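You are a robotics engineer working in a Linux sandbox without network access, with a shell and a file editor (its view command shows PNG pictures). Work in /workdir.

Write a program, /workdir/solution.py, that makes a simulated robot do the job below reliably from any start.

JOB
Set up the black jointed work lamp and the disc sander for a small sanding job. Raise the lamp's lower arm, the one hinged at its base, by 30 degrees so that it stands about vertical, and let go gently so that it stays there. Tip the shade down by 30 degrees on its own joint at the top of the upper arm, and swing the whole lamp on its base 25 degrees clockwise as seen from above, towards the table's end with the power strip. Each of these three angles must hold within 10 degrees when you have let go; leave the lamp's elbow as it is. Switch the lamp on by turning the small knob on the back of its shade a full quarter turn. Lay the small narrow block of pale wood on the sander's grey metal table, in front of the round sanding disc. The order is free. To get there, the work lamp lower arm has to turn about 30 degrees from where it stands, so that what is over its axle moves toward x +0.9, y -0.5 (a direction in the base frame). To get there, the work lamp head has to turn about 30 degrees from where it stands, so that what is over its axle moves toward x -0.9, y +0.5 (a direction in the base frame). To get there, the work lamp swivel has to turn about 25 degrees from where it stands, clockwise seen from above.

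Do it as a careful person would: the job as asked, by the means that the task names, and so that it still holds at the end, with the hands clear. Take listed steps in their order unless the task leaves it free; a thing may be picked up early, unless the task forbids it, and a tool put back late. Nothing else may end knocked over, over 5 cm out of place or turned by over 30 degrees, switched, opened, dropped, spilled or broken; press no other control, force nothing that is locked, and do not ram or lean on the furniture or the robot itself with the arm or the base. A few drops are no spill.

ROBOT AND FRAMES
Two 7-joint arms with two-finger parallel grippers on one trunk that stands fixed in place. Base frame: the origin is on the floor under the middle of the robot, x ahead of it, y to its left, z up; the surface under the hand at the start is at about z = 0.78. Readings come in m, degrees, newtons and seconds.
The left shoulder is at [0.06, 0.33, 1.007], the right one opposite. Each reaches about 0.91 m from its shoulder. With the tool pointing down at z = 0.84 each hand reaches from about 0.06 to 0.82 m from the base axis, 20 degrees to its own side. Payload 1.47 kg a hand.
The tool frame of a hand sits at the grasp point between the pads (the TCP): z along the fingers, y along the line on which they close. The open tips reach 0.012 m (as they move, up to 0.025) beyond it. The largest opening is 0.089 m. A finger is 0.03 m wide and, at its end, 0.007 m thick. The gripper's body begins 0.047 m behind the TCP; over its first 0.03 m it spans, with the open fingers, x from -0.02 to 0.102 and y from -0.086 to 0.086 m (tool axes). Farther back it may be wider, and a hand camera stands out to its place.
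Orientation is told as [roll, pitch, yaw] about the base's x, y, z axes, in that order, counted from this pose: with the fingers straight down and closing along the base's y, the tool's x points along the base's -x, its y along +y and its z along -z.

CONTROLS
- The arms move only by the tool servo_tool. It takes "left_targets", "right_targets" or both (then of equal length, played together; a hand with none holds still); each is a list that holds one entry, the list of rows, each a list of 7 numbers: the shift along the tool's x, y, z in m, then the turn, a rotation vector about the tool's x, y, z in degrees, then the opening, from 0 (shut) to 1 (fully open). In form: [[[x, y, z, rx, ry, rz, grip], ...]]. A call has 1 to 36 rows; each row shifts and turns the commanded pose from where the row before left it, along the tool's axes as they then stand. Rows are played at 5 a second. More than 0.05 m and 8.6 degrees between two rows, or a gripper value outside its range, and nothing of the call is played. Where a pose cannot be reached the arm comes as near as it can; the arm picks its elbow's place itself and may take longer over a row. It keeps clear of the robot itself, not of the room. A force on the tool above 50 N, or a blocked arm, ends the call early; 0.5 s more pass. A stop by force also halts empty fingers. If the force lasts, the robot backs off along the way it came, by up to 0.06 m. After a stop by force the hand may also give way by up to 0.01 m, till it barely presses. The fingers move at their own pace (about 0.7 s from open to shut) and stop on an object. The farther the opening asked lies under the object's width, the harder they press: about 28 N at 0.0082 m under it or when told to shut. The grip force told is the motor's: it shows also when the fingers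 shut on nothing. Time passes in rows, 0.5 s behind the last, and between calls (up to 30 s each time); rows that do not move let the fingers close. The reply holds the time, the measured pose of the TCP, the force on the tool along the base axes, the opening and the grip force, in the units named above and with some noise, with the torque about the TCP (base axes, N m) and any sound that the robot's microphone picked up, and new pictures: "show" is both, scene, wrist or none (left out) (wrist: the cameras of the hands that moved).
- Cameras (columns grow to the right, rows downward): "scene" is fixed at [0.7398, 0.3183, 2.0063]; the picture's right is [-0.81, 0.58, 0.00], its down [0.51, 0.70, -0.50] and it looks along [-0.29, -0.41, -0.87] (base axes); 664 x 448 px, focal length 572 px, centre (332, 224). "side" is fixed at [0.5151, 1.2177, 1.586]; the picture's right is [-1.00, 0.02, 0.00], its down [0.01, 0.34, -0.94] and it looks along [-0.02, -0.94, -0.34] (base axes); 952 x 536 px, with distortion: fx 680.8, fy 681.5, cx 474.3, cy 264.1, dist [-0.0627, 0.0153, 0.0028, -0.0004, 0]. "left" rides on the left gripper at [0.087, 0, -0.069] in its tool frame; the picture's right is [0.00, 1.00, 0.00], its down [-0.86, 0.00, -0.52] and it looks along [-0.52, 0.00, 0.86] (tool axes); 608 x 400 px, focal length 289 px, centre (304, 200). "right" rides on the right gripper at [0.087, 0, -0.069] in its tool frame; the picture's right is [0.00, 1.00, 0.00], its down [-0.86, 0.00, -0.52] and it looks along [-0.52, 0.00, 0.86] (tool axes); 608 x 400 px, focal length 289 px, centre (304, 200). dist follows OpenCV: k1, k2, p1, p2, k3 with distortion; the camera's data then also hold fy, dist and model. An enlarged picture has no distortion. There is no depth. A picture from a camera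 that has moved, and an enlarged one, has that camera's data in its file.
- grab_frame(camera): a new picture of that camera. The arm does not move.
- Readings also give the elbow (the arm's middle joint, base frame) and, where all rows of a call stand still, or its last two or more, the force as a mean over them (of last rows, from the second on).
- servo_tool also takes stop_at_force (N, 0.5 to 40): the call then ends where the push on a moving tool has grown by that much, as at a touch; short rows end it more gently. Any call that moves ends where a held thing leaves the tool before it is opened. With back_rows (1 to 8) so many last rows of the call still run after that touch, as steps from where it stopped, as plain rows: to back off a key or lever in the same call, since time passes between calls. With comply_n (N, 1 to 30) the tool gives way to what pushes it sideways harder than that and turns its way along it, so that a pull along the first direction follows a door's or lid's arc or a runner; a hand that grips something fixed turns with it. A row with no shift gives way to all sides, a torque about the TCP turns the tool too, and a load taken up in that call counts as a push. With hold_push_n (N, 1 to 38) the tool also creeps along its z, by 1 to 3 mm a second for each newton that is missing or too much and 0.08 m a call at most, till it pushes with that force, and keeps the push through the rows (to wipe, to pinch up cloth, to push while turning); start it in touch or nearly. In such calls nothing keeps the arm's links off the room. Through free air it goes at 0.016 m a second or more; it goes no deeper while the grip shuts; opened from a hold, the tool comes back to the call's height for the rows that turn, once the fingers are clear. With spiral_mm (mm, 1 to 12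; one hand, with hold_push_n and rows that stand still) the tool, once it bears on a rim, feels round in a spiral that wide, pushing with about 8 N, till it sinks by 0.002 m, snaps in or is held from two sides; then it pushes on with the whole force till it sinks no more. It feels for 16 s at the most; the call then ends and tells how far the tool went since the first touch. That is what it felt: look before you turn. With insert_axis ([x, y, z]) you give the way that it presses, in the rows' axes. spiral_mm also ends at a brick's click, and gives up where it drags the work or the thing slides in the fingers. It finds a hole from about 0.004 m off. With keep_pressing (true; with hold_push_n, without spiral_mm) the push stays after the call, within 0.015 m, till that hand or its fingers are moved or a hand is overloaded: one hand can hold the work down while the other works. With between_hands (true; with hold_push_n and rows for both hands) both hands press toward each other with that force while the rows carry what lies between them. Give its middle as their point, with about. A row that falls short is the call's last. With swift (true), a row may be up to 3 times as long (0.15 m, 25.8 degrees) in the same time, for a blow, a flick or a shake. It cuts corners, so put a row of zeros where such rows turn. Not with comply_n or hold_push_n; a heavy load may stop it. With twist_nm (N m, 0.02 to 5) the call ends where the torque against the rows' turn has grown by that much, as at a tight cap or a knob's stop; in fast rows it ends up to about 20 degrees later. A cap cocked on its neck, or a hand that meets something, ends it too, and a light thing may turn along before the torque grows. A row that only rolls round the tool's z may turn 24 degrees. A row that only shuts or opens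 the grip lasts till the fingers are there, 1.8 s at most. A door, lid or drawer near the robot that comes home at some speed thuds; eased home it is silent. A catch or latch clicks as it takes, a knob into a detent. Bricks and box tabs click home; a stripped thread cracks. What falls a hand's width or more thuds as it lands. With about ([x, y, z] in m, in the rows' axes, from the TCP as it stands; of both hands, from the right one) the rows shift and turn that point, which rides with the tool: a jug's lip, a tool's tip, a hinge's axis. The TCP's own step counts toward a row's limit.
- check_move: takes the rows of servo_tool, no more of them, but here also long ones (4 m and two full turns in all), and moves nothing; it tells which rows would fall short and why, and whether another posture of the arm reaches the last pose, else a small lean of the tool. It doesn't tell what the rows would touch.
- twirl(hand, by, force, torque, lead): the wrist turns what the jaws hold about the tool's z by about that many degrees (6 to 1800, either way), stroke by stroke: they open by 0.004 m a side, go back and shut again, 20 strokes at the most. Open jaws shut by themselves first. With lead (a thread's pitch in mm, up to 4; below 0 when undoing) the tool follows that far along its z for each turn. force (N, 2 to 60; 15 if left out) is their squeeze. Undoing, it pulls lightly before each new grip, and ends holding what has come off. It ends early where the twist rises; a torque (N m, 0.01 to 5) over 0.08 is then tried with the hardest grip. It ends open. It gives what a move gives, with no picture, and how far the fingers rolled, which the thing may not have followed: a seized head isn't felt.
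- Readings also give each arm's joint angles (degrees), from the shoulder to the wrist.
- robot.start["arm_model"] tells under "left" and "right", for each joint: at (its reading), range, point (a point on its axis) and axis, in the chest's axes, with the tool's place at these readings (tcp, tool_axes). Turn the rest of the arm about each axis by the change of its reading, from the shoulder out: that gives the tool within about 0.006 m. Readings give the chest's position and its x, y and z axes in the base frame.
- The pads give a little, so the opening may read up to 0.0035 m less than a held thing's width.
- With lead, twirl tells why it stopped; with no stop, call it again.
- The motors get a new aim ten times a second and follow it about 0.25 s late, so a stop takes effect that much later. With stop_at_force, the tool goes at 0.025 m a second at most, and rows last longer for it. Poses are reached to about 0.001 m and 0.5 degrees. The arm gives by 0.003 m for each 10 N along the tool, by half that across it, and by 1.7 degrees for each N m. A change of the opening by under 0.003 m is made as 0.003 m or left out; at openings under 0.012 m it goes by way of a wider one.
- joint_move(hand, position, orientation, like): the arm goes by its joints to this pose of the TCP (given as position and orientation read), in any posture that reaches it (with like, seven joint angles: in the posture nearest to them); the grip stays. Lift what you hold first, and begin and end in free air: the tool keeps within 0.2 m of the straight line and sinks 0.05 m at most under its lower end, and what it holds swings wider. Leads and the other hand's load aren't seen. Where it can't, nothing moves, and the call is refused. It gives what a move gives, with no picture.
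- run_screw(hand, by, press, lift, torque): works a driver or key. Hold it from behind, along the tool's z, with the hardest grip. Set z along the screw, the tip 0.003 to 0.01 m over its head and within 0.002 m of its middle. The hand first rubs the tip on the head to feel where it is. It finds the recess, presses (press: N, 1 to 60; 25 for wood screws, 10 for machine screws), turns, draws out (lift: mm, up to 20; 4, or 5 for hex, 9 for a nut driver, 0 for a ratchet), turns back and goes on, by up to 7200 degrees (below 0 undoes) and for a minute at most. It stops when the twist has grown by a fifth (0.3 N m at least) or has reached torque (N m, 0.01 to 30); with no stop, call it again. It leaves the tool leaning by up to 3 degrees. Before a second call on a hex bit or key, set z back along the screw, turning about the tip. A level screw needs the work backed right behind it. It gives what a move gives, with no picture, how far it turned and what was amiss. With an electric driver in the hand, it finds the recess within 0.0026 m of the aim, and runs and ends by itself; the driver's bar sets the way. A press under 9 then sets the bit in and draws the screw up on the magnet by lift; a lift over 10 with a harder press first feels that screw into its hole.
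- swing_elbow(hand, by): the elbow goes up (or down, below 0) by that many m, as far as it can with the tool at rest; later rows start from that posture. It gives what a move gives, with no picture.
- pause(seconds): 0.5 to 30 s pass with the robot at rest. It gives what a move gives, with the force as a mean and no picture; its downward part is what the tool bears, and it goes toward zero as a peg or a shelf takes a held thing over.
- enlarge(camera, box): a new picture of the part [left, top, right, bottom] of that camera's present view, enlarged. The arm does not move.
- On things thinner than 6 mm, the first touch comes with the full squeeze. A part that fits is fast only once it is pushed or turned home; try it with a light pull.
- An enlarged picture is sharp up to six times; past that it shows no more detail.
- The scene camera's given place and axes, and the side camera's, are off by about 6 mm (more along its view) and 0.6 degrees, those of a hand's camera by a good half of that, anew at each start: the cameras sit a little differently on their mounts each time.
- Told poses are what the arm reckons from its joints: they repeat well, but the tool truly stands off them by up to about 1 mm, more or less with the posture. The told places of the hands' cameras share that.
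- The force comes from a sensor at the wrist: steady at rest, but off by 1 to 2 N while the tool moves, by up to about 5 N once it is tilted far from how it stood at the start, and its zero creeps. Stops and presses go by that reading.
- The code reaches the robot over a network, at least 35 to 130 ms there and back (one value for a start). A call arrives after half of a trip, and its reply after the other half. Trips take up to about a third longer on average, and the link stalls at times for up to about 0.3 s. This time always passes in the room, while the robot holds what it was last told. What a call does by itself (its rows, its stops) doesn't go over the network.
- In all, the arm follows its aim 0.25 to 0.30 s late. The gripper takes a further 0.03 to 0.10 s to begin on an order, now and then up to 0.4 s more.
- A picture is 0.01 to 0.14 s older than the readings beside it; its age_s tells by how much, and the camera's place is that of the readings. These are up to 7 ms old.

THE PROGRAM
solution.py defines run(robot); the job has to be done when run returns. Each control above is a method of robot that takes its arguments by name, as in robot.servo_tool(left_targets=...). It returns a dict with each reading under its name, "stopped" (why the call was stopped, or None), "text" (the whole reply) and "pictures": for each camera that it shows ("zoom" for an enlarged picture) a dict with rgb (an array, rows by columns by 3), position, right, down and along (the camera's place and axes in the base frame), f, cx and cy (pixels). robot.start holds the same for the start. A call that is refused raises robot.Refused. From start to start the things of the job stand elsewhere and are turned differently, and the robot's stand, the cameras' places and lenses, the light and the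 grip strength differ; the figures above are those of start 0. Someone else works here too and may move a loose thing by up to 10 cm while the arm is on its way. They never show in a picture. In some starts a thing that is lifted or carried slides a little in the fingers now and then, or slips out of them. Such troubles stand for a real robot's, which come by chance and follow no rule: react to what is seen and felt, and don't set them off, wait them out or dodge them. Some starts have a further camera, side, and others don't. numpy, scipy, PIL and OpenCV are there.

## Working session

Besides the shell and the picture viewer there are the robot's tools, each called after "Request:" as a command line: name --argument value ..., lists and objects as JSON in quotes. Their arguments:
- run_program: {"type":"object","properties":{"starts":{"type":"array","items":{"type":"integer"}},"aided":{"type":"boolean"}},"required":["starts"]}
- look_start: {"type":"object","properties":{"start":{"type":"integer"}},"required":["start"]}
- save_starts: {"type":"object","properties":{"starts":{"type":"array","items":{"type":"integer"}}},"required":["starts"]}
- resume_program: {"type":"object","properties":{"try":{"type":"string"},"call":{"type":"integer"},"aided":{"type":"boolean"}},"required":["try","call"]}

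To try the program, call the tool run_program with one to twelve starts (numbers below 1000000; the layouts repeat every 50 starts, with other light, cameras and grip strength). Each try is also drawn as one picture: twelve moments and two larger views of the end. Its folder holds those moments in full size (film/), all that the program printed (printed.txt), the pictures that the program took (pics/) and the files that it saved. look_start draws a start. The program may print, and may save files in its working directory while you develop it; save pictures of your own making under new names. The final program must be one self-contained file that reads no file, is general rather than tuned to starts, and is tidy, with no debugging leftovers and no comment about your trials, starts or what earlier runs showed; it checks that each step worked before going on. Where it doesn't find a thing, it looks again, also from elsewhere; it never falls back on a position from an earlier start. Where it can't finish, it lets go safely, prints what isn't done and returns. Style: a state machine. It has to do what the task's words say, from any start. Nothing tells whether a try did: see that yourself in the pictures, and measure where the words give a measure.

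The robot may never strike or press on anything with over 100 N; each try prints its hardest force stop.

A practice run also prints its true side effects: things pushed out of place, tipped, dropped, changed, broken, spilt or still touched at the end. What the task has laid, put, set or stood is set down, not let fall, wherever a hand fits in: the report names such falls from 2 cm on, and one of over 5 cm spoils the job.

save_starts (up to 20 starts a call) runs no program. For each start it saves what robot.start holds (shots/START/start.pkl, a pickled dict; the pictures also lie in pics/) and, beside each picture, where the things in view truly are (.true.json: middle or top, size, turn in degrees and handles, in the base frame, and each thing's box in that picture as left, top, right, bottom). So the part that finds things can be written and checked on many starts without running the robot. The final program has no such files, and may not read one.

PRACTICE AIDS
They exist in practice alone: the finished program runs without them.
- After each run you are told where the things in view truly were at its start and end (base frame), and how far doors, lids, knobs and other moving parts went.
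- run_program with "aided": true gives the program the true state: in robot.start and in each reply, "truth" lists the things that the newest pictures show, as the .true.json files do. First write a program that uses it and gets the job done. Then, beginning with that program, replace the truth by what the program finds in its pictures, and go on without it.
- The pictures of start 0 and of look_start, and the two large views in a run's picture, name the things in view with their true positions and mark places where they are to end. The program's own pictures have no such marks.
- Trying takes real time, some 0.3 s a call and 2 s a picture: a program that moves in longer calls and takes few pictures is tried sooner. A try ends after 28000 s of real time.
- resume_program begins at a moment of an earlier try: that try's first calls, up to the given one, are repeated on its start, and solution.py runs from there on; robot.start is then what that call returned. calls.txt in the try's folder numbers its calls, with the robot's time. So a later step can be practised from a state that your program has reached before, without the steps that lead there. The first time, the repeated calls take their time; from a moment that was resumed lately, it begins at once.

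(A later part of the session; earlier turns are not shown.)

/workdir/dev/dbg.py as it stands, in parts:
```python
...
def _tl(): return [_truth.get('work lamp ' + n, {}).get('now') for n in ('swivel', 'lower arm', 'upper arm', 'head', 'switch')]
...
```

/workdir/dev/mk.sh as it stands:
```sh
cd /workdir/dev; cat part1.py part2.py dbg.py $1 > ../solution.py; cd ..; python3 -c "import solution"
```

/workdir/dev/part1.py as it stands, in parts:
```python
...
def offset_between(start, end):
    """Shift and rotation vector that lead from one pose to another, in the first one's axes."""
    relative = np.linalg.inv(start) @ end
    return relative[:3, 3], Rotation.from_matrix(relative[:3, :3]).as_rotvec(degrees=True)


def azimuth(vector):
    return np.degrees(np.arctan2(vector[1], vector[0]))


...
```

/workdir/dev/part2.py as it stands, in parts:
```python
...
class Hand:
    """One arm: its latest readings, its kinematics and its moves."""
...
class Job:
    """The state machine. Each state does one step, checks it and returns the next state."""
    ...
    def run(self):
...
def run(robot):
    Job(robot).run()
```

```bash
cd /workdir; sed -n 1,420p dev/part2.py
```

```text
# ---------------------------------------------------------------------------------------- arms

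FINGERS_DOWN = frame(ORIGIN, -Z, -X)
FULL_OPENING = 0.089
TIP_LENGTH = 0.025
LONGEST_HOP = np.array([70, 70, 70, 70, 70, 70, 130])


class Trouble(Exception):
    """A step did not go as planned."""


class Hand:
    """One arm: its latest readings, its kinematics and its moves."""

    def __init__(self, robot, side):
        self.robot, self.side = robot, side
        self.grip = 1.0
        self.engaged = self.clicked = False
        self.note(robot.start)
        self.home = self.joints
        model = robot.start["arm_model"][side]
        chest = pose_of(robot.start["chest position"], np.transpose(robot.start["chest axes"]))
        self.zero = np.array(model["at"])
        self.limits = np.transpose(model["range"]) + [[3], [-3]]
        self.pivots = move(chest, model["point"])
        self.axes = model["axis"] @ chest[:3, :3].T
        self.tool = chest @ frame(model["tcp"], model["tool_axes"][2], np.array(model["tool_axes"][0]))

    def note(self, reply):
        def reading(name):
            return np.array(reply[f"{self.side}_{name}"])

        axes = Rotation.from_euler("xyz", reading("orientation"), degrees=True).as_matrix()
        self.pose = pose_of(reading("position"), axes) @ FINGERS_DOWN
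        self.force, self.joints = reading("ft_force"), reading("joint angles")
        self.opening = float(reading("opening"))
        self.clicked |= "click" in str(reply.get("heard"))

    def look(self):
        return View(self.side, self.robot.grab_frame(camera=self.side)["pictures"][self.side], self.opening)

    def forward(self, joints):
        """The tool's pose at these joint angles, and a point on each joint's axis with its direction."""
        link, pivots, axes = np.eye(4), [], []
        for pivot, axis, angle in zip(self.pivots, self.axes, joints - self.zero):
            pivots.append(move(link, pivot))
            axes.append(link[:3, :3] @ axis)
            link = link @ turn(axis, angle, pivot)
        return link @ self.tool, np.array(pivots), np.array(axes)

    def give(self, load):
        """How far the arm bends under a load; it is stiffest along the line from its shoulder."""
        outward = unit(self.pose[:3, 3] - self.pivots[1])
        return 0.0005 * load - 0.00035 * (load @ outward) * outward

    def posture(self, pose, like):
        """Joint angles near `like` that reach the pose, or None."""
        joints = np.clip(like, *self.limits)
        for count in range(160):
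            if count < 100:
                joints = joints + 0.05 * (np.clip(like, *self.limits) - joints)
            now, pivots, axes = self.forward(joints)
            jacobian = np.hstack([np.cross(axes, now[:3, 3] - pivots), 0.3 * axes]).T
            offset, rotation = offset_between(now, pose)
            error = np.r_[now[:3, :3] @ offset, 0.3 * now[:3, :3] @ np.radians(rotation)]
            free = np.ones(7, bool)
            for _ in range(2):
                usable = jacobian * free
                change = np.degrees(usable.T @ np.linalg.solve(usable @ usable.T + 2e-4 * np.eye(6), error))
                free &= np.where(change > 0, joints < self.limits[1] - 0.01, joints > self.limits[0] + 0.01)
            joints = np.clip(joints + change * min(1, 8 / (np.abs(change).max() + 1e-9)), *self.limits)
        return joints if np.linalg.norm(error) < 0.002 else None

    def travel(self, goal):
        """Change posture in hops short enough for the joints to move evenly."""
        if goal is None:
            raise Trouble(f"the {self.side} hand cannot reach there")
        hops = int(np.ceil(np.max(np.abs(goal - self.joints) / LONGEST_HOP) - 0.05))
        for joints in np.linspace(self.joints, goal, hops + 1)[1:]:
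            pose = self.forward(joints)[0]
            orientation = Rotation.from_matrix((pose @ FINGERS_DOWN)[:3, :3]).as_euler("xyz", degrees=True)
            reply = self.robot.joint_move(hand=self.side, position=pose[:3, 3].tolist(),
                                          orientation=orientation.tolist(), like=joints.tolist())
            self.note(reply)
            if reply["stopped"]:
                raise Trouble(reply["stopped"])
        if np.linalg.norm(self.forward(self.joints)[1] - self.forward(goal)[1], axis=1).max() > 0.12:
            raise Trouble(f"the {self.side} arm took another posture")

    def follow(self, poses, step=0.03, swing=7.0, **options):
        """Go through the poses in rows of at most step and swing; tell why it ended early, if so."""
        rows, last = [], self.pose
        for pose in poses:
            offset, rotation = offset_between(last, pose)
            count = int(max(np.linalg.norm(offset) / step, np.linalg.norm(rotation) / swing)) + 1
            for done in np.arange(count) / count:
                ahead = Rotation.from_rotvec(-rotation * done, degrees=True).apply(offset)
                rows.append([*(ahead / count).tolist(), *(rotation / count).tolist(), self.grip])
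            last = pose
        return self.play(rows, **options)

    def play(self, rows, **options):
        for first in range(0, len(rows), 36):
            reply = self.robot.servo_tool(**{f"{self.side}_targets": [rows[first:first + 36]]}, **options)
            self.note(reply)
            if reply["stopped"]:
                return reply["stopped"]
        return None

    def go(self, *poses, within=0.012, **options):
        """Go through the poses and make sure that the hand got there."""
        stopped = self.follow(poses, **options)
        offset, rotation = offset_between(self.pose, poses[-1])
        if stopped or np.linalg.norm(offset) > within or np.linalg.norm(rotation) > 6:
            raise Trouble(stopped or f"the {self.side} hand fell short")

    def rest(self, opening=None):
        """Stand still for steady readings, with the fingers set to an opening if one is given."""
        if opening is not None:
            self.grip = min(opening / FULL_OPENING, 1.0)
        self.play([[0, 0, 0, 0, 0, 0, self.grip]] * 4)

    def withdraw(self, distance):
        self.follow([self.pose @ shift(-distance * Z)], step=0.02)
        self.engaged = False


# ----------------------------------------------------------------------------------------- job

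LAMP_CHANGE = np.array([0, 0, 0, -25.0, -30.0, 0, 30.0])
LAMP_TOLERANCE, LAMP_AIM = 10.0, 5.0
LOWER_WHILE_TIPPING = -12.0
JOINT_STEPS = {SWIVEL: "swing the lamp by 25 degrees", LOWER: "raise the lower arm by 30 degrees",
               ELBOW: "leave the elbow as it is", HEAD: "tip the shade by 30 degrees"}
SWITCH_STEP, BLOCK_STEP = "switch the lamp on", "lay the block on the sander's table"

# Postures of the right arm with its camera on top: viewing the lamp, and elbow up over the sander.
VIEWING_POSTURE = np.array([-7.0, -24, -20, 103, -106, -52, 103])
STEERING_POSTURE = np.array([25.0, 52, -40, 98, -35, -82, 14])

# Room that the bench and the sander take up, as boxes in the frame of the sander's table.
OBSTACLES = np.array([[(-0.125, -0.9, -0.2), (0.5, 0.4, -0.093)],
                      [(0.035, -0.262, -0.1), (0.3, 0.115, -0.07)],
                      [(-0.005, -0.252, -0.07), (0.1, -0.19, -0.008)],
                      [(-0.058, -0.1, -0.028), (0.058, 0.1, 0)],
                      [(0.08, -0.265, -0.1), (0.3, 0.115, 0.062)],
                      [(0.06, -0.11, -0.1), (0.3, 0.115, 0.14)],
                      [(0.085, -0.2, -0.1), (0.2, -0.1, 0.245)],
                      [(0.04, -0.165, 0.165), (0.09, -0.148, 0.185)]])

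# The block's way to the table (x, y, yaw in the same frame) and its height over the table's top.
CARRY_WAY = ((0.02, -0.37, -20), (-0.045, -0.3, -15), (-0.045, -0.14, 0))
CARRY_HEIGHT, CARRY_WRIST = 0.03, -150.0

# A way to hold the block: `hold` is the tool's pose in a level frame under the block's middle.
Grasp = namedtuple("Grasp", "yaw hold opening")
ACROSS, LENGTHWISE = 0.046, 0.086


def gripper_points(opening):
    """Points that fill fingers (but for their tips), links, body, camera and wrist."""
    half = opening / 2
    boxes = (((-0.015, 0.015), half + 0.011, (-0.02, 0.005)), ((-0.02, 0.02), half + 0.028, (-0.047, -0.02)),
             ((-0.02, 0.02), half + 0.042, (-0.11, -0.047)), ((0.02, 0.102), 0.03, (-0.11, -0.047)),
             ((-0.04, 0.04), 0.055, (-0.25, -0.077)))
    return np.vstack([list(product(*(np.linspace(low, high, int((high - low) / 0.015) + 2)
                                     for low, high in (x, (-y, y), z)))) for x, y, z in boxes])


class Job:
    """The state machine. Each state does one step, checks it and returns the next state."""

    def __init__(self, robot):
        self.robot = robot
        self.left, self.right = Hand(robot, "left"), Hand(robot, "right")
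        self.lamp = self.sander = self.block = self.lamp_goal = self.grasp = None
        self.free_force = np.zeros(3)
        self.carrying = False
        self.knob_stops = 0
        self.blocked = Counter()
        self.visits = Counter()
        self.undone = {SWITCH_STEP, BLOCK_STEP, *(JOINT_STEPS[joint] for joint in (SWIVEL, LOWER, HEAD))}

    def run(self):
        after_trouble = {
            self.take_arm: self.check_lamp, self.swing_lamp: self.check_lamp,
            self.tip_shade: self.check_lamp, self.raise_arm: self.check_lamp,
            self.pick_block: self.find_block, self.place_block: self.find_block}
        state = self.survey
        while state and self.visits[state] < 8:
            self.visits[state] += 1
            try:
                state = state()
            except (Trouble, self.robot.Refused) as trouble:
                print(f"{state.__name__}: {trouble}")
                self.let_go()
                state = after_trouble.get(state, state)
        self.let_go()
        print("Not done: " + "; ".join(sorted(self.undone)) if self.undone else "The job is done.")

    def let_go(self):
        """Put the block back if it is still held, open the hands and draw them clear."""
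        if self.carrying and self.holds_block():
            if self.from_table(self.right.pose)[1] > -0.3:
                self.right.follow([self.carry_pose(*stop) for stop in CARRY_WAY[1::-1]])
            self.set_down(self.right.pose[2, 3] - self.grasp.hold[2, 3] - self.lamp.state[2])
        self.carrying = False
        for hand, opening in ((self.left, 0.04), (self.right, self.grasp.opening if self.grasp else 1)):
            if hand.engaged:
                hand.rest(opening)
                hand.withdraw(0.07)

    # Finding things

    def room_views(self):
        return [View(camera, self.robot.grab_frame(camera=camera)["pictures"][camera])
                for camera in ("scene", "side") if camera in self.robot.start["pictures"]]

    def survey(self):
        """Find lamp and sander; each further visit looks from a different place."""
        retry = self.visits[self.survey] - 1
        if retry:
            self.right.travel(VIEWING_POSTURE + [10 * (-1) ** retry, 0, 0, 0, 0, 0, 0])
            start = self.left.forward(self.left.home)[0]
            self.left.go(shift([-0.02 * retry, 0, 0.02]) @ start @ turn(Z, -12 * retry))
        left, right = self.left.look(), self.right.look()
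        if self.lamp is None:
            views = self.room_views() + [left, right]
            states = candidates(LAMP, views, np.array([0.85, -0.2, BENCH_HEIGHT, 0, 0, 0, 0]),
                                (0.16, 0.32), range(120, 181, 3), 0.008)
            tracks = [Track(LAMP, state, [0.02, 0.02, 0.004, 4, 1, 1, 1]) for state in states]
            self.lamp = best_fit(tracks, views, 0.008, 0.65)
            if self.lamp is None:
                raise Trouble("the lamp is not to be seen")
        states = candidates(SANDER, [left], np.array([0.45, 0.15, BENCH_HEIGHT + 0.093, 0]),
                            (0.15, 0.25), range(-24, 25, 3), 0.004)
        tracks = [Track(SANDER, state, [0.02, 0.02, 0.004, 4], self.lamp) for state in states]
        self.sander = best_fit(tracks, [left], 0.004, 0.8)
        if self.sander is None:
            raise Trouble("the sander's table is not to be seen")
        return self.switch_on

    def watch_lamp(self, views, expected=None):
        """Update the lamp's state from new views, after a move that should have led to `expected`."""
        before = self.lamp.state
        if expected is None:
            guesses, spread, reach = [before], [0, 0, 0, 0.2, 0.1, 0.1, 0.2], 0.006
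        else:
            nudges = 7 * np.eye(7)[[SWIVEL, LOWER, HEAD]]
            guesses = [expected, before, (expected + before) / 2, *(expected + nudges), *(expected - nudges)]
            spread, reach = [0, 0, 0, 4, 3, 1, 4], 0.01
        tracks = [deepcopy(self.lamp) for _ in guesses]
        for track, guess in zip(tracks, guesses):
            track.expect(guess, spread)
        best = best_fit(tracks, views, reach, 0.5)
        if best is None:
            raise Trouble("the lamp is not where it should be")
        self.lamp = best

    def lamp_error(self):
        return self.lamp.state - self.lamp_goal

    # The switch

    def at_knob(self, distance, roll):
        """The left hand's pose on the knob's axis; at roll -90 its camera is on top."""
        facing = frame(KNOB_FOOT + distance * KNOB_AXIS, -KNOB_AXIS, np.cross(Z, KNOB_AXIS))
        return self.lamp.body(SHADE) @ facing @ turn(Z, roll)

    def switch_on(self):
        """Turn the knob to its stop. Views at two rolls take out the camera's mounting error."""
        hand = self.left
        hand.grip = 1.0
        for distance, roll in ((0.09, 0), (0.07, -90)):
            hand.go(self.at_knob(distance, roll))
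            hand.rest()
            self.watch_lamp([hand.look()])
        if self.lamp_goal is None:
            self.lamp_goal = self.lamp.state + LAMP_CHANGE
        hand.rest(0.04)
        hand.engaged = True
        hand.go(self.at_knob(0.03, -90), within=0.004, stop_at_force=5)
        hand.rest(0)
        if not 0.008 < hand.opening < 0.022:
            raise Trouble("the knob is not between the fingers")
        held = hand.pose
        hand.go(held @ turn(Z, 88), swing=5)
        if hand.follow([held @ turn(Z, 104)], swing=1.5, twist_nm=0.12):
            self.knob_stops += 1
        hand.rest(0.04)
        if self.knob_stops + hand.clicked < 2 and not (hand.clicked and self.visits[self.switch_on] > 1):
            raise Trouble("the knob's click or stop is still missing")
        self.undone.discard(SWITCH_STEP)
        hand.withdraw(0.05)
        hand.go(shift([-0.05, 0.09, 0]) @ self.at_knob(0.08, -70))
        return self.take_arm

    # The lamp's joints

    def arm_grasp(self):
        """The right hand's pose round both bars of the lower arm, turned away from the sander."""
        along = unit(ELBOW_PIVOT - FOOT_PIVOT)
        aside = np.clip(133.6 - self.lamp.state[SWIVEL], -15, 0)
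        grasp = turn(along, aside, FOOT_PIVOT) @ frame(FOOT_PIVOT + 0.22 * along, -Y, along)
        return self.lamp.body(LOWER_ARM) @ grasp @ turn(Y, -3) @ shift(-0.005 * Z)

    def arm_standoff(self):
        return self.arm_grasp() @ shift([0.07, 0, -0.19]) @ turn(Y, -15)

    def take_arm(self):
        hand = self.right
        hand.travel(VIEWING_POSTURE)
        self.watch_lamp(self.room_views() + [hand.look()], self.lamp.state)
        hand.travel(hand.posture(self.arm_standoff(), STEERING_POSTURE))
        self.watch_lamp([hand.look()])
        hand.engaged = True
        hand.go(self.arm_grasp() @ shift(-0.06 * Z))
        hand.go(self.arm_grasp(), stop_at_force=6)
        hand.rest()
        self.free_force = hand.force
        hand.rest(0)
        if not 0.022 < hand.opening < 0.045:
            raise Trouble("the lamp's arm is not between the fingers")
        return self.swing_lamp if self.lamp_error()[HEAD] < -LAMP_AIM else self.raise_arm

    def steer(self, *waypoints):
        """Lead the held lamp through (swivel, lower arm) offsets from its goal, then ease off.

        Every short call starts from the measured pose, which makes up for the arm's give, and
        the hand yields to loads across the lamp's plane, which would only strain its hinges.
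        """
        hand, state = self.right, self.lamp.state
        link = self.lamp.body(LOWER_ARM)
        hold = np.linalg.inv(link) @ hand.pose
        path = []
        for offsets in waypoints:
            goal = state.copy()
            goal[[SWIVEL, LOWER]] = self.lamp_goal[[SWIVEL, LOWER]] + offsets
            path += list(np.linspace(state, goal, int(np.abs(goal - state).max() / 4) + 2)[1:])
            state = goal
        for reached in path + [state]:
            self.lamp.expect(reached, np.zeros(7))
            link = self.lamp.body(LOWER_ARM)
            hand.go(link @ hold, within=0.04, step=0.006, swing=1.5)
            across = link[:3, 1] * ((hand.force - self.free_force) @ link[:3, 1])
            if np.linalg.norm(across) > 4:
                hold[1, 3] = move(np.linalg.inv(link), hand.pose[:3, 3] + hand.give(across))[1]
        for _ in range(4):
            load = hand.force - self.free_force
            if np.linalg.norm(load) > 4:
                hand.follow([shift(hand.give(load)) @ hand.pose], step=0.004)
        self.watch_lamp(self.room_views() + [self.left.look()], state)

    def swing_lamp(self):
        """Swing the lamp, lifting the shade over the sander but keeping it in the left hand's reach."""
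        lower = LOWER_WHILE_TIPPING - LAMP_CHANGE[LOWER]
        self.steer((0.6 * self.lamp_error()[SWIVEL], lower), (0, lower))
        if np.abs(self.lamp_error()[[SWIVEL, LOWER]] - (0, lower)).max() > LAMP_TOLERANCE:
            raise Trouble("the lamp did not follow the hand")
        return self.tip_shade

    def tip_shade(self):
        """Push the dome round its hinge with shut fingertips, aiming at the elbow to spare it."""
        hand, state = self.left, self.lamp.state
        outward = unit((DOME_CENTRE - ELBOW_PIVOT) * [1, 0, 1])
        spot = DOME_CENTRE + DOME_RADIUS * outward
        direction = self.lamp.body(SHADE - 1)[:3, :3] @ -outward
        states = np.tile(state, (11, 1))
        states[:, HEAD] = np.linspace(state[HEAD], self.lamp_goal[HEAD], 11)
        arc = [frame(move(LAMP.bodies(each)[SHADE], spot) - TIP_LENGTH * direction, direction, Z)
               for each in states]
        hand.grip = 0.0
        hand.go(arc[0] @ shift(-0.07 * Z), arc[0] @ shift(-0.02 * Z))
        hand.engaged = True
        hand.go(*arc, step=0.004, within=0.02, stop_at_force=35)
        hand.withdraw(0.09)
        hand.rest(FULL_OPENING)
        self.watch_lamp(self.room_views() + [hand.look()], states[-1])
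        return self.tip_shade if self.lamp_error()[HEAD] < -LAMP_AIM else self.raise_arm

    def raise_arm(self):
        for _ in range(3):
            self.steer((0, 0))
            if np.abs(self.lamp_error()[[SWIVEL, LOWER]]).max() < LAMP_AIM - 1:
                break
        self.right.rest(FULL_OPENING)
        self.right.withdraw(0.07)
        return self.check_lamp

    def check_lamp(self):
        """With both hands off the lamp, measure its angles and take hold again if one is off."""
        hand = self.right
        if np.abs(hand.joints - VIEWING_POSTURE).max() > 30:
            if np.linalg.norm(hand.pose[:3, 3] - self.arm_grasp()[:3, 3]) < 0.15:
                hand.go(self.arm_standoff(), within=0.04)
        hand.travel(VIEWING_POSTURE + [-8 * (self.visits[self.check_lamp] % 2), 0, 0, 0, 0, 0, 0])
        self.watch_lamp(self.room_views() + [self.left.look(), hand.look()], self.lamp.state)
        error = self.lamp_error()
        for joint, step in JOINT_STEPS.items():
            (self.undone.add if abs(error[joint]) > LAMP_TOLERANCE else self.undone.discard)(step)
        if max(abs(error[SWIVEL]), abs(error[LOWER]), -error[HEAD]) > LAMP_AIM:
            if self.visits[self.check_lamp] < 3 or np.abs(error[[SWIVEL, LOWER]]).max() > LAMP_TOLERANCE:
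                return self.take_arm
        return self.make_room

    def make_room(self):
        """Turn the left arm aside, so that the right one can work over the sander's table."""
        self.left.travel(self.left.home - [45, 0, 0, 0, 0, 0, 0])
        return self.find_block

    # The block

    def over_table(self, x, y, height, yaw=0, hold=FINGERS_DOWN):
        """A pose of the right hand, placed in the frame of the sander's table."""
        return self.sander.body() @ shift([x, y, height]) @ turn(Z, yaw) @ hold

    def carry_pose(self, x, y, yaw):
```

```bash
cd /workdir; sed -n 421,900p dev/part2.py; cat dev/dbg.py
```

```text
        return self.over_table(x, y, CARRY_HEIGHT, yaw, self.grasp.hold)

    def from_table(self, pose):
        return move(np.linalg.inv(self.sander.body()), pose[:3, 3])

    def wrist_angle(self, pose):
        """The right arm's last joint when it reaches the pose from straight above."""
        return wrap(azimuth(pose[:3, 3] - self.right.pivots[0]) - azimuth(pose[:3, 1]) - 90)

    def present_wrist(self):
        return self.right.joints[6] + wrap(self.wrist_angle(self.right.pose) - self.right.joints[6])

    def downward_posture(self, pose):
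        bearing = azimuth(pose[:3, 3] - self.right.pivots[0])
        return self.right.posture(pose, np.array([bearing, 15, 0, 80, 0, 80, self.wrist_angle(pose)]))

    def overview(self, wrist):
        """The pose high over the bench where the wrist can turn freely, at this angle of it."""
        pose = self.over_table(-0.045, -0.48, 0.27)
        return pose @ turn(Z, np.clip(wrist, -160, 160) - self.wrist_angle(pose))

    def rise(self, wrist):
        """Go up to the overview, and turn the wrist there."""
        hand = self.right
        if hand.pose[2, 3] < self.overview(wrist)[2, 3] - 0.02:
            hand.follow([self.overview(self.present_wrist())])
        hand.travel(self.downward_posture(self.overview(wrist)))

    def holds_block(self):
        self.right.rest()
        return 0.018 < self.right.opening < self.grasp.opening - 0.008

    def look_for_block(self, view, centre, extent):
        """The block's best fit near `centre`, on the surface at that height, or None."""
        states = candidates(BLOCKS[0], [view], np.r_[centre, 0], extent, range(0, 180, 10), 0.004)
        tracks = [Track(shape, state, [0.01, 0.01, 0.002, 10], self.lamp)
                  for shape, state in product(BLOCKS, states)]
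        return best_fit(tracks, [view], 0.004, 0.8)

    def find_block(self):
        """Look over the bench; failing that in front of the sander, then farther out."""
        hand = self.right
        self.rise(CARRY_WRIST)
        hand.rest(FULL_OPENING)
        overview = hand.pose
        for pose in (overview, self.over_table(-0.06, -0.17, 0.14), self.over_table(-0.05, -0.62, 0.22, -55)):
            hand.go(overview, pose, within=0.04)
            view = hand.look()
            below = np.r_[pose[:2, 3] + 0.05 * X[:2], self.lamp.state[2]]
            self.block = (self.look_for_block(view, below, (0.24, 0.32))
                          or self.look_for_block(view, self.sander.state[:3], (0.08, 0.12)))
            if self.block:
                return self.finish if self.block_in_place() else self.pick_block
        raise Trouble("the block is not to be seen")

    def room_for(self, pose, opening):
        """The least gap between gripper and obstacles on the way from the overview to the pose."""
        start, standoff = self.overview(self.wrist_angle(pose)), pose @ shift(-0.12 * Z)
        way = [pose, pose @ shift(-0.05 * Z)] + [shift(share * (start - standoff)[:3, 3]) @ standoff
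                                                 for share in (0, 0.25, 0.5)]
        points = np.vstack([move(np.linalg.inv(self.sander.body()) @ each, gripper_points(opening))
                            for each in way])[:, None]
        gaps = np.maximum(OBSTACLES[:, 0] - points, points - OBSTACLES[:, 1]).clip(0)
        return np.linalg.norm(gaps, axis=2).min()

    def plan_grasp(self):
        """Prefer an upright grasp across the block's middle; depart from it as room and reach demand."""
        options = []
        for (yaw, opening, along), back, lean in product(
                ((0, ACROSS, 0), (0, ACROSS, -0.015), (90, LENGTHWISE, 0)), (0, 180), range(0, 41, 10)):
            sine, cosine = np.sin(np.radians(lean)), np.cos(np.radians(lean))
            hold = (shift([along - 0.012 * sine, 0, TIP_LENGTH * cosine + 0.015 * sine + 0.002])
                    @ turn(Y, -lean) @ FINGERS_DOWN)
            pose = self.block.body() @ turn(Z, yaw + back) @ hold
            room, wrist = self.room_for(pose, opening), self.wrist_angle(pose)
            if room > 0.003 and abs(wrist) < 165:
                cost = (lean / 10 + 100 * abs(along) + yaw / 18 + wrist / 200
                        + 3 * self.blocked[opening] + 400 * max(0.018 - room, 0))
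                options.append((cost, pose, Grasp(yaw + back, hold, opening)))
        for _, pose, grasp in sorted(options, key=lambda option: option[0]):
            place = self.over_table(0.01, 0.01, CARRY_HEIGHT, hold=grasp.hold)
            if self.downward_posture(pose) is not None and self.downward_posture(place) is not None:
                return grasp
        raise Trouble("there is no room to grasp the block")

    def pick_block(self):
        """Come down on the block in stages, looking at each in case it has been moved."""
        hand = self.right
        self.grasp = self.plan_grasp()
        planned = self.block.state
        goal = self.block.body() @ turn(Z, self.grasp.yaw) @ self.grasp.hold
        self.rise(self.wrist_angle(goal))
        hand.grip = self.grasp.opening / FULL_OPENING
        for distance in (0.12, 0.06):
            hand.go(goal @ shift(-distance * Z), within=0.03)
            hand.rest()
            self.block = self.look_for_block(hand.look(), planned[:3], (0.12, 0.12))
            if self.block is None:
                raise Trouble("the block has gone")
            turned = wrap(2 * (self.block.state[3] - planned[3])) / 2
            if np.linalg.norm(self.block.state[:2] - planned[:2]) > 0.018 or abs(turned) > 15:
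                return self.pick_block
            heading = planned[3] + turned + self.grasp.yaw
            goal = shift(np.r_[self.block.state[:2], planned[2]]) @ turn(Z, heading) @ self.grasp.hold
        hand.engaged = True
        hand.go(goal @ shift(-0.055 * Z))
        if hand.follow([goal], stop_at_force=6):
            hand.follow([hand.pose @ shift(-0.002 * Z)])
        if np.linalg.norm(offset_between(hand.pose, goal)[0]) > 0.016:
            self.blocked[self.grasp.opening] += 1
            raise Trouble("something is in the fingers' way")
        hand.rest(0)
        self.carrying = True
        hand.go(*self.way_out(), step=0.02)
        if not self.holds_block():
            raise Trouble("the block is not between the fingers")
        return self.place_block

    def way_out(self):
        """Lift the block to carrying height, first drawing it clear if it reaches under the table."""
        pose = shift(0.008 * Z) @ self.right.pose
        corners = move(np.linalg.inv(self.sander.body()), self.block.shape.points(self.block.state))
        overlap = corners.max(0)[:2] - OBSTACLES[3, 0, :2] + 0.01
        drawn = -np.eye(3)[overlap.argmin()] * max(overlap.min(), 0) * (corners[:, 2].max() < 0)
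        clear = shift(self.sander.body()[:3, :3] @ drawn) @ pose
        return pose, clear, shift((self.carry_pose(0, 0, 0) - clear)[2, 3] * Z) @ clear

    def set_down(self, gap):
        """Lower the held block, expected this high over a surface, until it touches."""
        hand = self.right
        start = hand.pose
        return bool(gap > 0.035 and hand.follow([shift((0.03 - gap) * Z) @ start], stop_at_force=4)
                    or hand.follow([shift(-(gap + 0.018) * Z) @ start], step=0.0015, stop_at_force=3))

    def place_block(self):
        """Carry the block round the front of the sander and lay it in the middle of its table."""
        hand = self.right
        spin = self.present_wrist() - CARRY_WRIST
        if spin > 70:
            hand.travel(self.downward_posture(turn(Z, spin, hand.pose[:3, 3]) @ hand.pose))
        stops = [stop for stop in CARRY_WAY if stop[1] > self.from_table(hand.pose)[1]] + [(0, 0, 0)]
        hand.go(*(self.carry_pose(*stop) for stop in stops), within=0.02)
        if not self.set_down(CARRY_HEIGHT) or not self.holds_block():
            raise Trouble("the block did not come down on the table")
        self.carrying = False
        hand.rest(self.grasp.opening)
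        hand.withdraw(0.04)
        hand.go(self.over_table(-0.035, -0.04, 0.13, hold=self.grasp.hold), within=0.04)
        hand.rest(FULL_OPENING)
        self.block = self.look_for_block(hand.look(), self.sander.state[:3], (0.08, 0.12))
        return self.finish if self.block and self.block_in_place() else self.find_block

    def block_in_place(self):
        return np.all(np.abs(self.from_table(self.block.body())) < [0.025, 0.04, 0.015])

    def finish(self):
        self.undone.discard(BLOCK_STEP)
        self.rise(CARRY_WRIST)
        self.right.travel(self.right.home)
        return None


def run(robot):
    Job(robot).run()


# ---- development logging
np.set_printoptions(precision=3, suppress=True, linewidth=200)
_truth = {}
def _wrap_robot(robot):
    for n in ('servo_tool', 'joint_move', 'grab_frame'):
        def mk(f, n):
            def g(**k):
                r = f(**k)
                for x in r.get('truth') or []: _truth[x['name']] = x
                if n != 'grab_frame':
                    s = k.get('hand') or [a[:-8] for a in k if a.endswith('_targets')][0]
                    extra = {a: b for a, b in r.items() if 'sound' in a or 'leant' in a or 'hear' in a}
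                    print('   .', n[:2], s[0], 't', r['t'], np.array(r[s + '_position']), 'F', r[s + '_ft_force'], 'T', r[s + '_wrist_torque'], 'o', r[s + '_opening'], np.round(r[s + '_joint angles']).astype(int), (r['stopped'] or '')[:110], extra or '')
                return r
            return g
        setattr(robot, n, mk(getattr(robot, n), n))
def _tl(): return [_truth.get('work lamp ' + n, {}).get('now') for n in ('swivel', 'lower arm', 'upper arm', 'head', 'switch')]
def _log(name):
    f = getattr(Job, name)
    def g(self, *a, **k):
        if name not in ('watch_lamp', 'look_for_block', 'plan_grasp'): print('==', name)
        r = f(self, *a, **k)
        if name == 'watch_lamp': print('  lamp', self.lamp.state - [0, 0, 0, 126.6, 0, 0, 0], 'sup %.2f' % self.lamp.support, 'knob', move(self.lamp.body(SHADE), KNOB_FOOT), 'TRUE', _tl(), _truth.get('work lamp switch', {}).get('pivot'))
        if name == 'look_for_block': print('  block', r and (r.state, BLOCKS.index(r.shape), round(float(r.support), 2)), [_truth.get('wood scrap', {}).get(k) for k in ('centre', 'yaw', 'size')])
        if name == 'plan_grasp': print('  grasp yaw', r.yaw, 'lean', round(np.degrees(np.arccos(-r.hold[2, 2]))), r.hold[:3, 3])
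        if name == 'survey': print('  lamp', self.lamp.state, round(self.lamp.support, 2), 'sander', self.sander.state, round(self.sander.support, 2))
        return r
    g.__name__ = name; setattr(Job, name, g)
for _n in 'survey switch_on take_arm swing_lamp tip_shade raise_arm check_lamp make_room find_block pick_block place_block finish watch_lamp look_for_block plan_grasp'.split(): _log(_n)
def run(robot):
    import io, contextlib, sys
    buf = io.StringIO()
    class R: pass
    r = R(); r.start = robot.start; r.Refused = robot.Refused
    for n in ('servo_tool', 'joint_move', 'grab_frame'): setattr(r, n, getattr(robot, n))
    _wrap_robot(r)
    try:
        with contextlib.redirect_stdout(buf): (dev_main(r) if 'dev_main' in globals() else Job(r).run())
    finally:
        open('log.txt', 'w').write(buf.getvalue())
        print('\n'.join(l for l in buf.getvalue().splitlines() if not l.startswith((' ', '=='))))
```

```bash
cd /workdir; ls runs | tail -12; awk '/== swing_lamp/,/== make_room/' runs/013_start59/log.txt | cut -c1-230
```

```text
011_start5
011_start9
012_start10
012_start4
012_start5
012_start9
013_start11
013_start12
013_start4
013_start5
013_start59
013_start8
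== swing_lamp
   . se r t 53.6 [ 0.828 -0.164  1.018] F [-15.0, 9.7, -8.9] T [-0.76, -0.57, -0.01] o 0.0338 [  7  73 -27  48 -41 -63  28]  
   . se r t 55.2 [ 0.847 -0.173  1.028] F [-10.8, 12.8, -10.9] T [-0.59, -0.49, 0.35] o 0.0338 [  6  73 -26  45 -42 -58  34]  
   . se r t 56.6 [ 0.86  -0.18   1.035] F [-11.2, 13.1, -10.2] T [-0.64, -0.51, 0.36] o 0.0338 [  6  71 -25  47 -40 -54  36]  
   . se r t 57.9 [ 0.865 -0.177  1.036] F [-13.2, 12.1, -9.9] T [-0.44, -0.32, 0.01] o 0.0334 [ 10  67 -26  56 -34 -52  30]  
   . se r t 59.1 [ 0.869 -0.174  1.036] F [-10.5, 9.7, -10.2] T [-0.36, -0.21, 0.0] o 0.0334 [ 13  66 -27  61 -28 -50  25]  
   . se r t 60.4 [ 0.874 -0.172  1.036] F [-10.0, 7.1, -8.7] T [-0.58, -0.18, -0.04] o 0.0334 [ 16  64 -28  64 -22 -48  20]  
   . se r t 61.6 [ 0.878 -0.169  1.036] F [-8.8, 6.3, -9.2] T [-0.53, 0.09, -0.02] o 0.0334 [ 19  64 -29  66 -14 -46  16]  
   . se r t 62.5 [ 0.879 -0.169  1.036] F [-8.7, 4.1, -9.2] T [-0.34, -0.11, -0.06] o 0.0334 [ 19  64 -29  66 -14 -46  16]  
   . se r t 63.7 [ 0.879 -0.169  1.036] F [-3.2, 1.6, -6.2] T [-0.36, 0.06, 0.2] o 0.0334 [ 21  65 -32  65 -13 -46  18]  
   . se r t 64.6 [ 0.879 -0.169  1.036] F [-1.3, 0.2, -4.2] T [-0.34, 0.09, 0.15] o 0.0334 [ 21  65 -32  65 -13 -46  18]  
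   . se r t 65.4 [ 0.879 -0.169  1.036] F [-0.8, 0.4, -2.6] T [-0.34, 0.14, -0.11] o 0.0334 [ 21  65 -32  65 -13 -46  18]  
  lamp [  0.917  -0.238   0.781  -3.232 -11.469  -0.464   0.793] sup 0.79 knob [0.746 0.12  1.375] TRUE [-3.4, -11.7, 0.1, 0.2, 89.4] [0.745, 0.119, 1.374]
== tip_shade
   . se l t 69.8 [0.612 0.134 1.35 ] F [-0.3, -0.3, 0.1] T [-0.06, -0.11, -0.09] o 0.0 [108 -22 -80  80  12  56 -40]  
   . se l t 77.6 [0.644 0.091 1.254] F [-5.4, 5.9, -0.3] T [-0.06, -0.04, -0.16] o 0.0 [117 -23 -87  92  12  40 -43]  
   . se l t 79.4 [0.602 0.15  1.303] F [0.4, 0.4, 0.5] T [-0.06, -0.02, -0.18] o 0.0 [ 94 -26 -67  93  11  49 -42]  
   . se l t 81.7 [0.602 0.15  1.303] F [0.2, 0.2, 0.2] T [-0.08, -0.06, -0.16] o 0.0889 [ 94 -26 -67  93  10  49 -42]  
  lamp [  0.918  -0.238   0.782  -3.206 -11.356  -0.513  29.152] sup 0.80 knob [0.75  0.113 1.309] TRUE [-3.5, -11.7, 0.2, 28.7, 89.6] [0.75, 0.113, 1.307]
== raise_arm
   . se r t 84.5 [ 0.882 -0.168  1.035] F [-8.7, 12.3, -4.8] T [-0.94, -0.18, -0.15] o 0.035 [ 19  65 -30  64 -16 -45  21]  
   . se r t 86.2 [ 0.893 -0.186  1.043] F [-4.8, 16.9, -5.2] T [-0.7, -0.07, 0.04] o 0.035 [ 14  66 -27  59 -20 -42  28]  
   . se r t 87.4 [ 0.903 -0.202  1.047] F [-9.7, 15.4, -5.1] T [-0.42, 0.08, 0.09] o 0.0334 [ 11  67 -24  54 -26 -38  34]  
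   . se r t 88.6 [ 0.911 -0.214  1.049] F [-11.2, 13.0, -5.1] T [-0.36, -0.06, 0.1] o 0.0331 [  7  68 -20  48 -33 -35  40]  
   . se r t 89.8 [ 0.921 -0.225  1.05 ] F [-7.8, 12.6, -3.9] T [-0.62, -0.03, 0.05] o 0.0327 [  0  73 -10  36 -48 -28  51]  
   . se r t 90.7 [ 0.921 -0.225  1.05 ] F [14.6, 12.1, -1.6] T [-0.57, -0.07, 0.19] o 0.0327 [  1  72 -12  37 -45 -29  50]  
   . se r t 91.7 [ 0.921 -0.225  1.05 ] F [-1.3, 6.0, -1.8] T [-0.54, -0.04, 0.04] o 0.0327 [  1  72 -12  37 -46 -29  50]  
   . se r t 92.6 [ 0.921 -0.225  1.05 ] F [-3.0, 2.1, -1.4] T [-0.54, -0.08, 0.28] o 0.0327 [  1  72 -12  38 -44 -29  49]  
  lamp [  0.917  -0.239   0.782 -14.619 -29.734   0.863  28.642] sup 0.82 knob [ 0.884 -0.013  1.403] TRUE [-14.8, -29.4, 0.3, 28.8, 89.7] [0.882, -0.014, 1.402]
   . se r t 95.5 [ 0.921 -0.224  1.051] F [18.2, 2.6, 1.3] T [-0.36, -0.02, 0.23] o 0.0323 [-14  77  42  39 -74 -18  27]  
   . se r t 97.0 [ 0.922 -0.224  1.052] F [-5.2, 0.3, 0.4] T [0.03, 0.0, -0.31] o 0.0327 [-23  89  81  49 -72  -5 -14]  
   . se r t 98.3 [ 0.922 -0.223  1.052] F [-1.5, -1.5, 3.8] T [0.2, 0.15, -0.26] o 0.0327 [-24  94  94  52 -67   3 -31]  
   . se r t 99.1 [ 0.922 -0.223  1.052] F [1.1, -3.4, 5.2] T [0.38, 0.08, -0.14] o 0.0327 [-24  94  94  52 -67   2 -31]  
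   . se r t 100.0 [ 0.922 -0.223  1.052] F [-0.3, -2.9, 2.9] T [0.59, 0.15, -0.22] o 0.0327 [-24  93  94  52 -67   2 -30]  
  lamp [  0.917  -0.239   0.782 -12.089 -29.924   1.355  28.382] sup 0.73 knob [ 0.874 -0.014  1.402] TRUE [-12.3, -29.4, 0.3, 28.9, 89.7] [0.872, -0.015, 1.401]
   . se r t 102.6 [ 0.921 -0.223  1.052] F [0.3, -3.9, 2.7] T [0.67, 0.22, -0.19] o 0.0327 [-25  96 100  53 -64   8 -40]  
   . se r t 103.7 [ 0.92  -0.222  1.052] F [2.1, -3.8, 3.6] T [0.54, 0.38, -0.05] o 0.0327 [-25  98 104  53 -61  12 -46]  
   . se r t 104.9 [ 0.919 -0.222  1.052] F [2.2, -4.2, 3.9] T [0.74, 0.49, -0.23] o 0.0331 [-25  99 108  52 -58  17 -52]  
   . se r t 105.8 [ 0.919 -0.222  1.052] F [4.3, -4.4, 4.3] T [0.66, 0.61, -0.15] o 0.0331 [-24  99 109  52 -58  17 -53]  
   . se r t 106.6 [ 0.919 -0.222  1.052] F [-0.5, -3.3, 2.0] T [0.6, 0.52, -0.16] o 0.0331 [-24  99 109  52 -58  17 -53]  
  lamp [  0.917  -0.239   0.782  -2.978 -29.845   1.341  28.508] sup 0.72 knob [ 0.839 -0.024  1.402] TRUE [-3.2, -29.3, 0.4, 29.0, 89.7] [0.837, -0.024, 1.401]
   . se r t 110.1 [ 0.918 -0.218  1.052] F [-0.4, -0.1, 0.5] T [0.0, 0.06, 0.01] o 0.0885 [-24  99 109  52 -58  18 -55]  
   . se r t 111.7 [ 0.864 -0.262  1.054] F [-0.5, -0.6, 0.6] T [-0.01, 0.05, 0.06] o 0.0885 [-43 101 102  75 -66  13 -42]  
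== check_lamp
   . se r t 113.5 [ 0.759 -0.327  1.131] F [0.1, -0.3, 0.3] T [0.03, 0.05, 0.09] o 0.0885 [-69  75  97  99 -70  22  -7]  
   . jo r t 115.7 [ 0.744 -0.284  1.077] F [0.1, -0.1, 0.6] T [0.02, 0.07, 0.05] o 0.0885 [-41  25  37 100 -89 -15  49]  
   . jo r t 118.6 [ 0.461 -0.38   1.41 ] F [0.3, -0.8, 0.5] T [0.03, 0.06, 0.16] o 0.0885 [ -16  -24  -19  103 -105  -52  103]  
  lamp [  0.918  -0.239   0.781  -2.623 -29.564   0.747  28.971] sup 0.86 knob [ 0.838 -0.024  1.402] TRUE [-2.9, -29.3, 0.4, 29.0, 89.7] [0.836, -0.024, 1.4]
== make_room
```

```bash
cd /workdir; cat > dev/x1.py <<'EOF'

_go = Hand.go
def go(self, *a, **k):
    _go(self, *a, **k)
    if self.side == 'right' and self.engaged and k.get('step') == 0.006:
        self.robot.grab_frame(camera='scene')
        print('      TRUE', _tl(), 'hand az', round(azimuth(self.pose[:3, 2]), 1), 'fing az', round(azimuth(self.pose[:3, 1]), 1), 'x', self.pose[:3, 0], 'off', *offset_between(self.pose, a[-1]))
Hand.go = go
def dev_main(r):
    job = Job(r)
    def stop(): return None
    job.make_room = stop
    job.run()
EOF
sh dev/mk.sh x1.py
```

```text
(no output)
```

Request:
run_program --starts '[59,9]' --aided true

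```text
start 59: the program ran to its end; ended at 104 s after 84 calls; force stops 0; side effects: none; picture: runs/014_start59/film.png
truly, at the start (base frame, m): work lamp lower arm middle [0.828, -0.176, 0.997], turned to 0.0 degrees (shut -35.0, open 10.0); work lamp head middle [0.521, 0.006, 1.24], turned to 0.0 degrees (shut -40.0, open 40.0); work lamp swivel middle [0.915, -0.24, 0.824], turned to 22.0 degrees (shut -46.0, open 40.0); work lamp switch middle [0.52, 0.072, 1.29], turned to 0.0 degrees (shut 0.0, open 90.0); wood scrap middle [0.51, -0.3, 0.793], turned -83.0 degrees; disc sander table middle [0.484, 0.098, 0.859], turned to 0.0 degrees (shut 0.0, open 22.0); work lamp upper arm middle [0.666, -0.083, 1.224], turned to 0.0 degrees (shut -40.0, open 15.0); power strip switch middle [0.465, 0.478, 0.838], turned to 36.0 degrees (shut 0.0, open 36.0); disc sander disc middle [0.553, 0.11, 0.913], turned to 0.0 degrees (shut 0.0, open 360.0)
truly, at the end (base frame, m): work lamp lower arm middle [0.918, -0.227, 1.029], turned to -29.9 degrees (shut -35.0, open 10.0); work lamp head middle [0.825, -0.075, 1.36], turned to 28.6 degrees (shut -40.0, open 40.0); work lamp swivel middle [0.915, -0.24, 0.824], turned to -6.7 degrees (shut -46.0, open 40.0); work lamp switch middle [0.857, -0.018, 1.41], turned to 89.3 degrees (shut 0.0, open 90.0); wood scrap middle [0.51, -0.3, 0.793], turned -83.0 degrees; disc sander table middle [0.484, 0.098, 0.859], turned to 0.0 degrees (shut 0.0, open 22.0); disc sander disc middle [0.553, 0.11, 0.913], turned to 0.0 degrees (shut 0.0, open 360.0); work lamp upper arm middle [0.889, -0.186, 1.318], turned to 0.3 degrees (shut -40.0, open 15.0)
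truly, parts that move: work lamp lower arm turns from -35 (shut) to 10 (open) degrees: 0 at the start, -29.9 to 0 on the way, -29.9 at the end; work lamp head turns from -40 (shut) to 40 (open) degrees: 0 at the start, 0 to 28.6 on the way, 28.6 at the end; work lamp swivel turns from -46 (shut) to 40 (open) degrees: 22 at the start, -6.7 to 22 on the way, -6.7 at the end; work lamp switch turns from 0 (shut) to 90 (open) degrees: 0 at the start, 0 to 89.3 on the way, 89.3 at the end; disc sander table turns from 0 (shut) to 22 (open) degrees: 0 at the start, 0 to 0 on the way, 0 at the end; work lamp upper arm turns from -40 (shut) to 15 (open) degrees: 0 at the start, 0 to 0.3 on the way, 0.3 at the end; power strip switch turns from 0 (shut) to 36 (open) degrees: 36 at the start, 36 to 36 on the way, 36 at the end; disc sander disc turns from 0 (shut) to 360 (open) degrees: 0 at the start, 0 to 0 on the way, 0 at the end
Not done: lay the block on the sander's table

start 9: the program ran to its end; ended at 124 s after 112 calls; force stops 0; side effects: none; picture: runs/014_start9/film.png
truly, at the start (base frame, m): work lamp lower arm middle [0.828, -0.176, 0.997], turned to 0.0 degrees (shut -35.0, open 10.0); work lamp head middle [0.521, 0.006, 1.24], turned to 0.0 degrees (shut -40.0, open 40.0); work lamp swivel middle [0.915, -0.24, 0.824], turned to 22.0 degrees (shut -46.0, open 40.0); work lamp switch middle [0.52, 0.072, 1.29], turned to 0.0 degrees (shut 0.0, open 90.0); wood scrap middle [0.51, -0.3, 0.793], turned -83.0 degrees; disc sander table middle [0.484, 0.098, 0.859], turned to 0.0 degrees (shut 0.0, open 22.0); work lamp upper arm middle [0.666, -0.083, 1.224], turned to 0.0 degrees (shut -40.0, open 15.0); power strip switch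 middle [0.465, 0.478, 0.838], turned to 36.0 degrees (shut 0.0, open 36.0); disc sander disc middle [0.553, 0.11, 0.913], turned to 0.0 degrees (shut 0.0, open 360.0)
truly, at the end (base frame, m): work lamp lower arm middle [0.916, -0.225, 1.028], turned to -29.0 degrees (shut -35.0, open 10.0); work lamp head middle [0.813, -0.074, 1.354], turned to 30.0 degrees (shut -40.0, open 40.0); work lamp swivel middle [0.915, -0.24, 0.824], turned to -3.9 degrees (shut -46.0, open 40.0); work lamp switch middle [0.841, -0.013, 1.403], turned to 89.8 degrees (shut 0.0, open 90.0); wood scrap middle [0.51, -0.3, 0.793], turned -83.0 degrees; disc sander table middle [0.484, 0.098, 0.859], turned to 0.0 degrees (shut 0.0, open 22.0); disc sander disc middle [0.553, 0.11, 0.913], turned to 0.0 degrees (shut 0.0, open 360.0); work lamp upper arm middle [0.882, -0.181, 1.317], turned to 0.5 degrees (shut -40.0, open 15.0)
truly, parts that move: work lamp lower arm turns from -35 (shut) to 10 (open) degrees: 0 at the start, -29 to 0 on the way, -29 at the end; work lamp head turns from -40 (shut) to 40 (open) degrees: 0 at the start, 0 to 30 on the way, 30 at the end; work lamp swivel turns from -46 (shut) to 40 (open) degrees: 22 at the start, -19.3 to 22.1 on the way, -3.9 at the end; work lamp switch turns from 0 (shut) to 90 (open) degrees: 0 at the start, 0 to 89.8 on the way, 89.8 at the end; disc sander table turns from 0 (shut) to 22 (open) degrees: 0 at the start, 0 to 0 on the way, 0 at the end; work lamp upper arm turns from -40 (shut) to 15 (open) degrees: 0 at the start, 0 to 0.5 on the way, 0.5 at the end; power strip switch turns from 0 (shut) to 36 (open) degrees: 36 at the start, 36 to 36 on the way, 36 at the end; disc sander disc turns from 0 (shut) to 360 (open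) degrees: 0 at the start, 0 to 0 on the way, 0 at the end
Not done: lay the block on the sander's table
```

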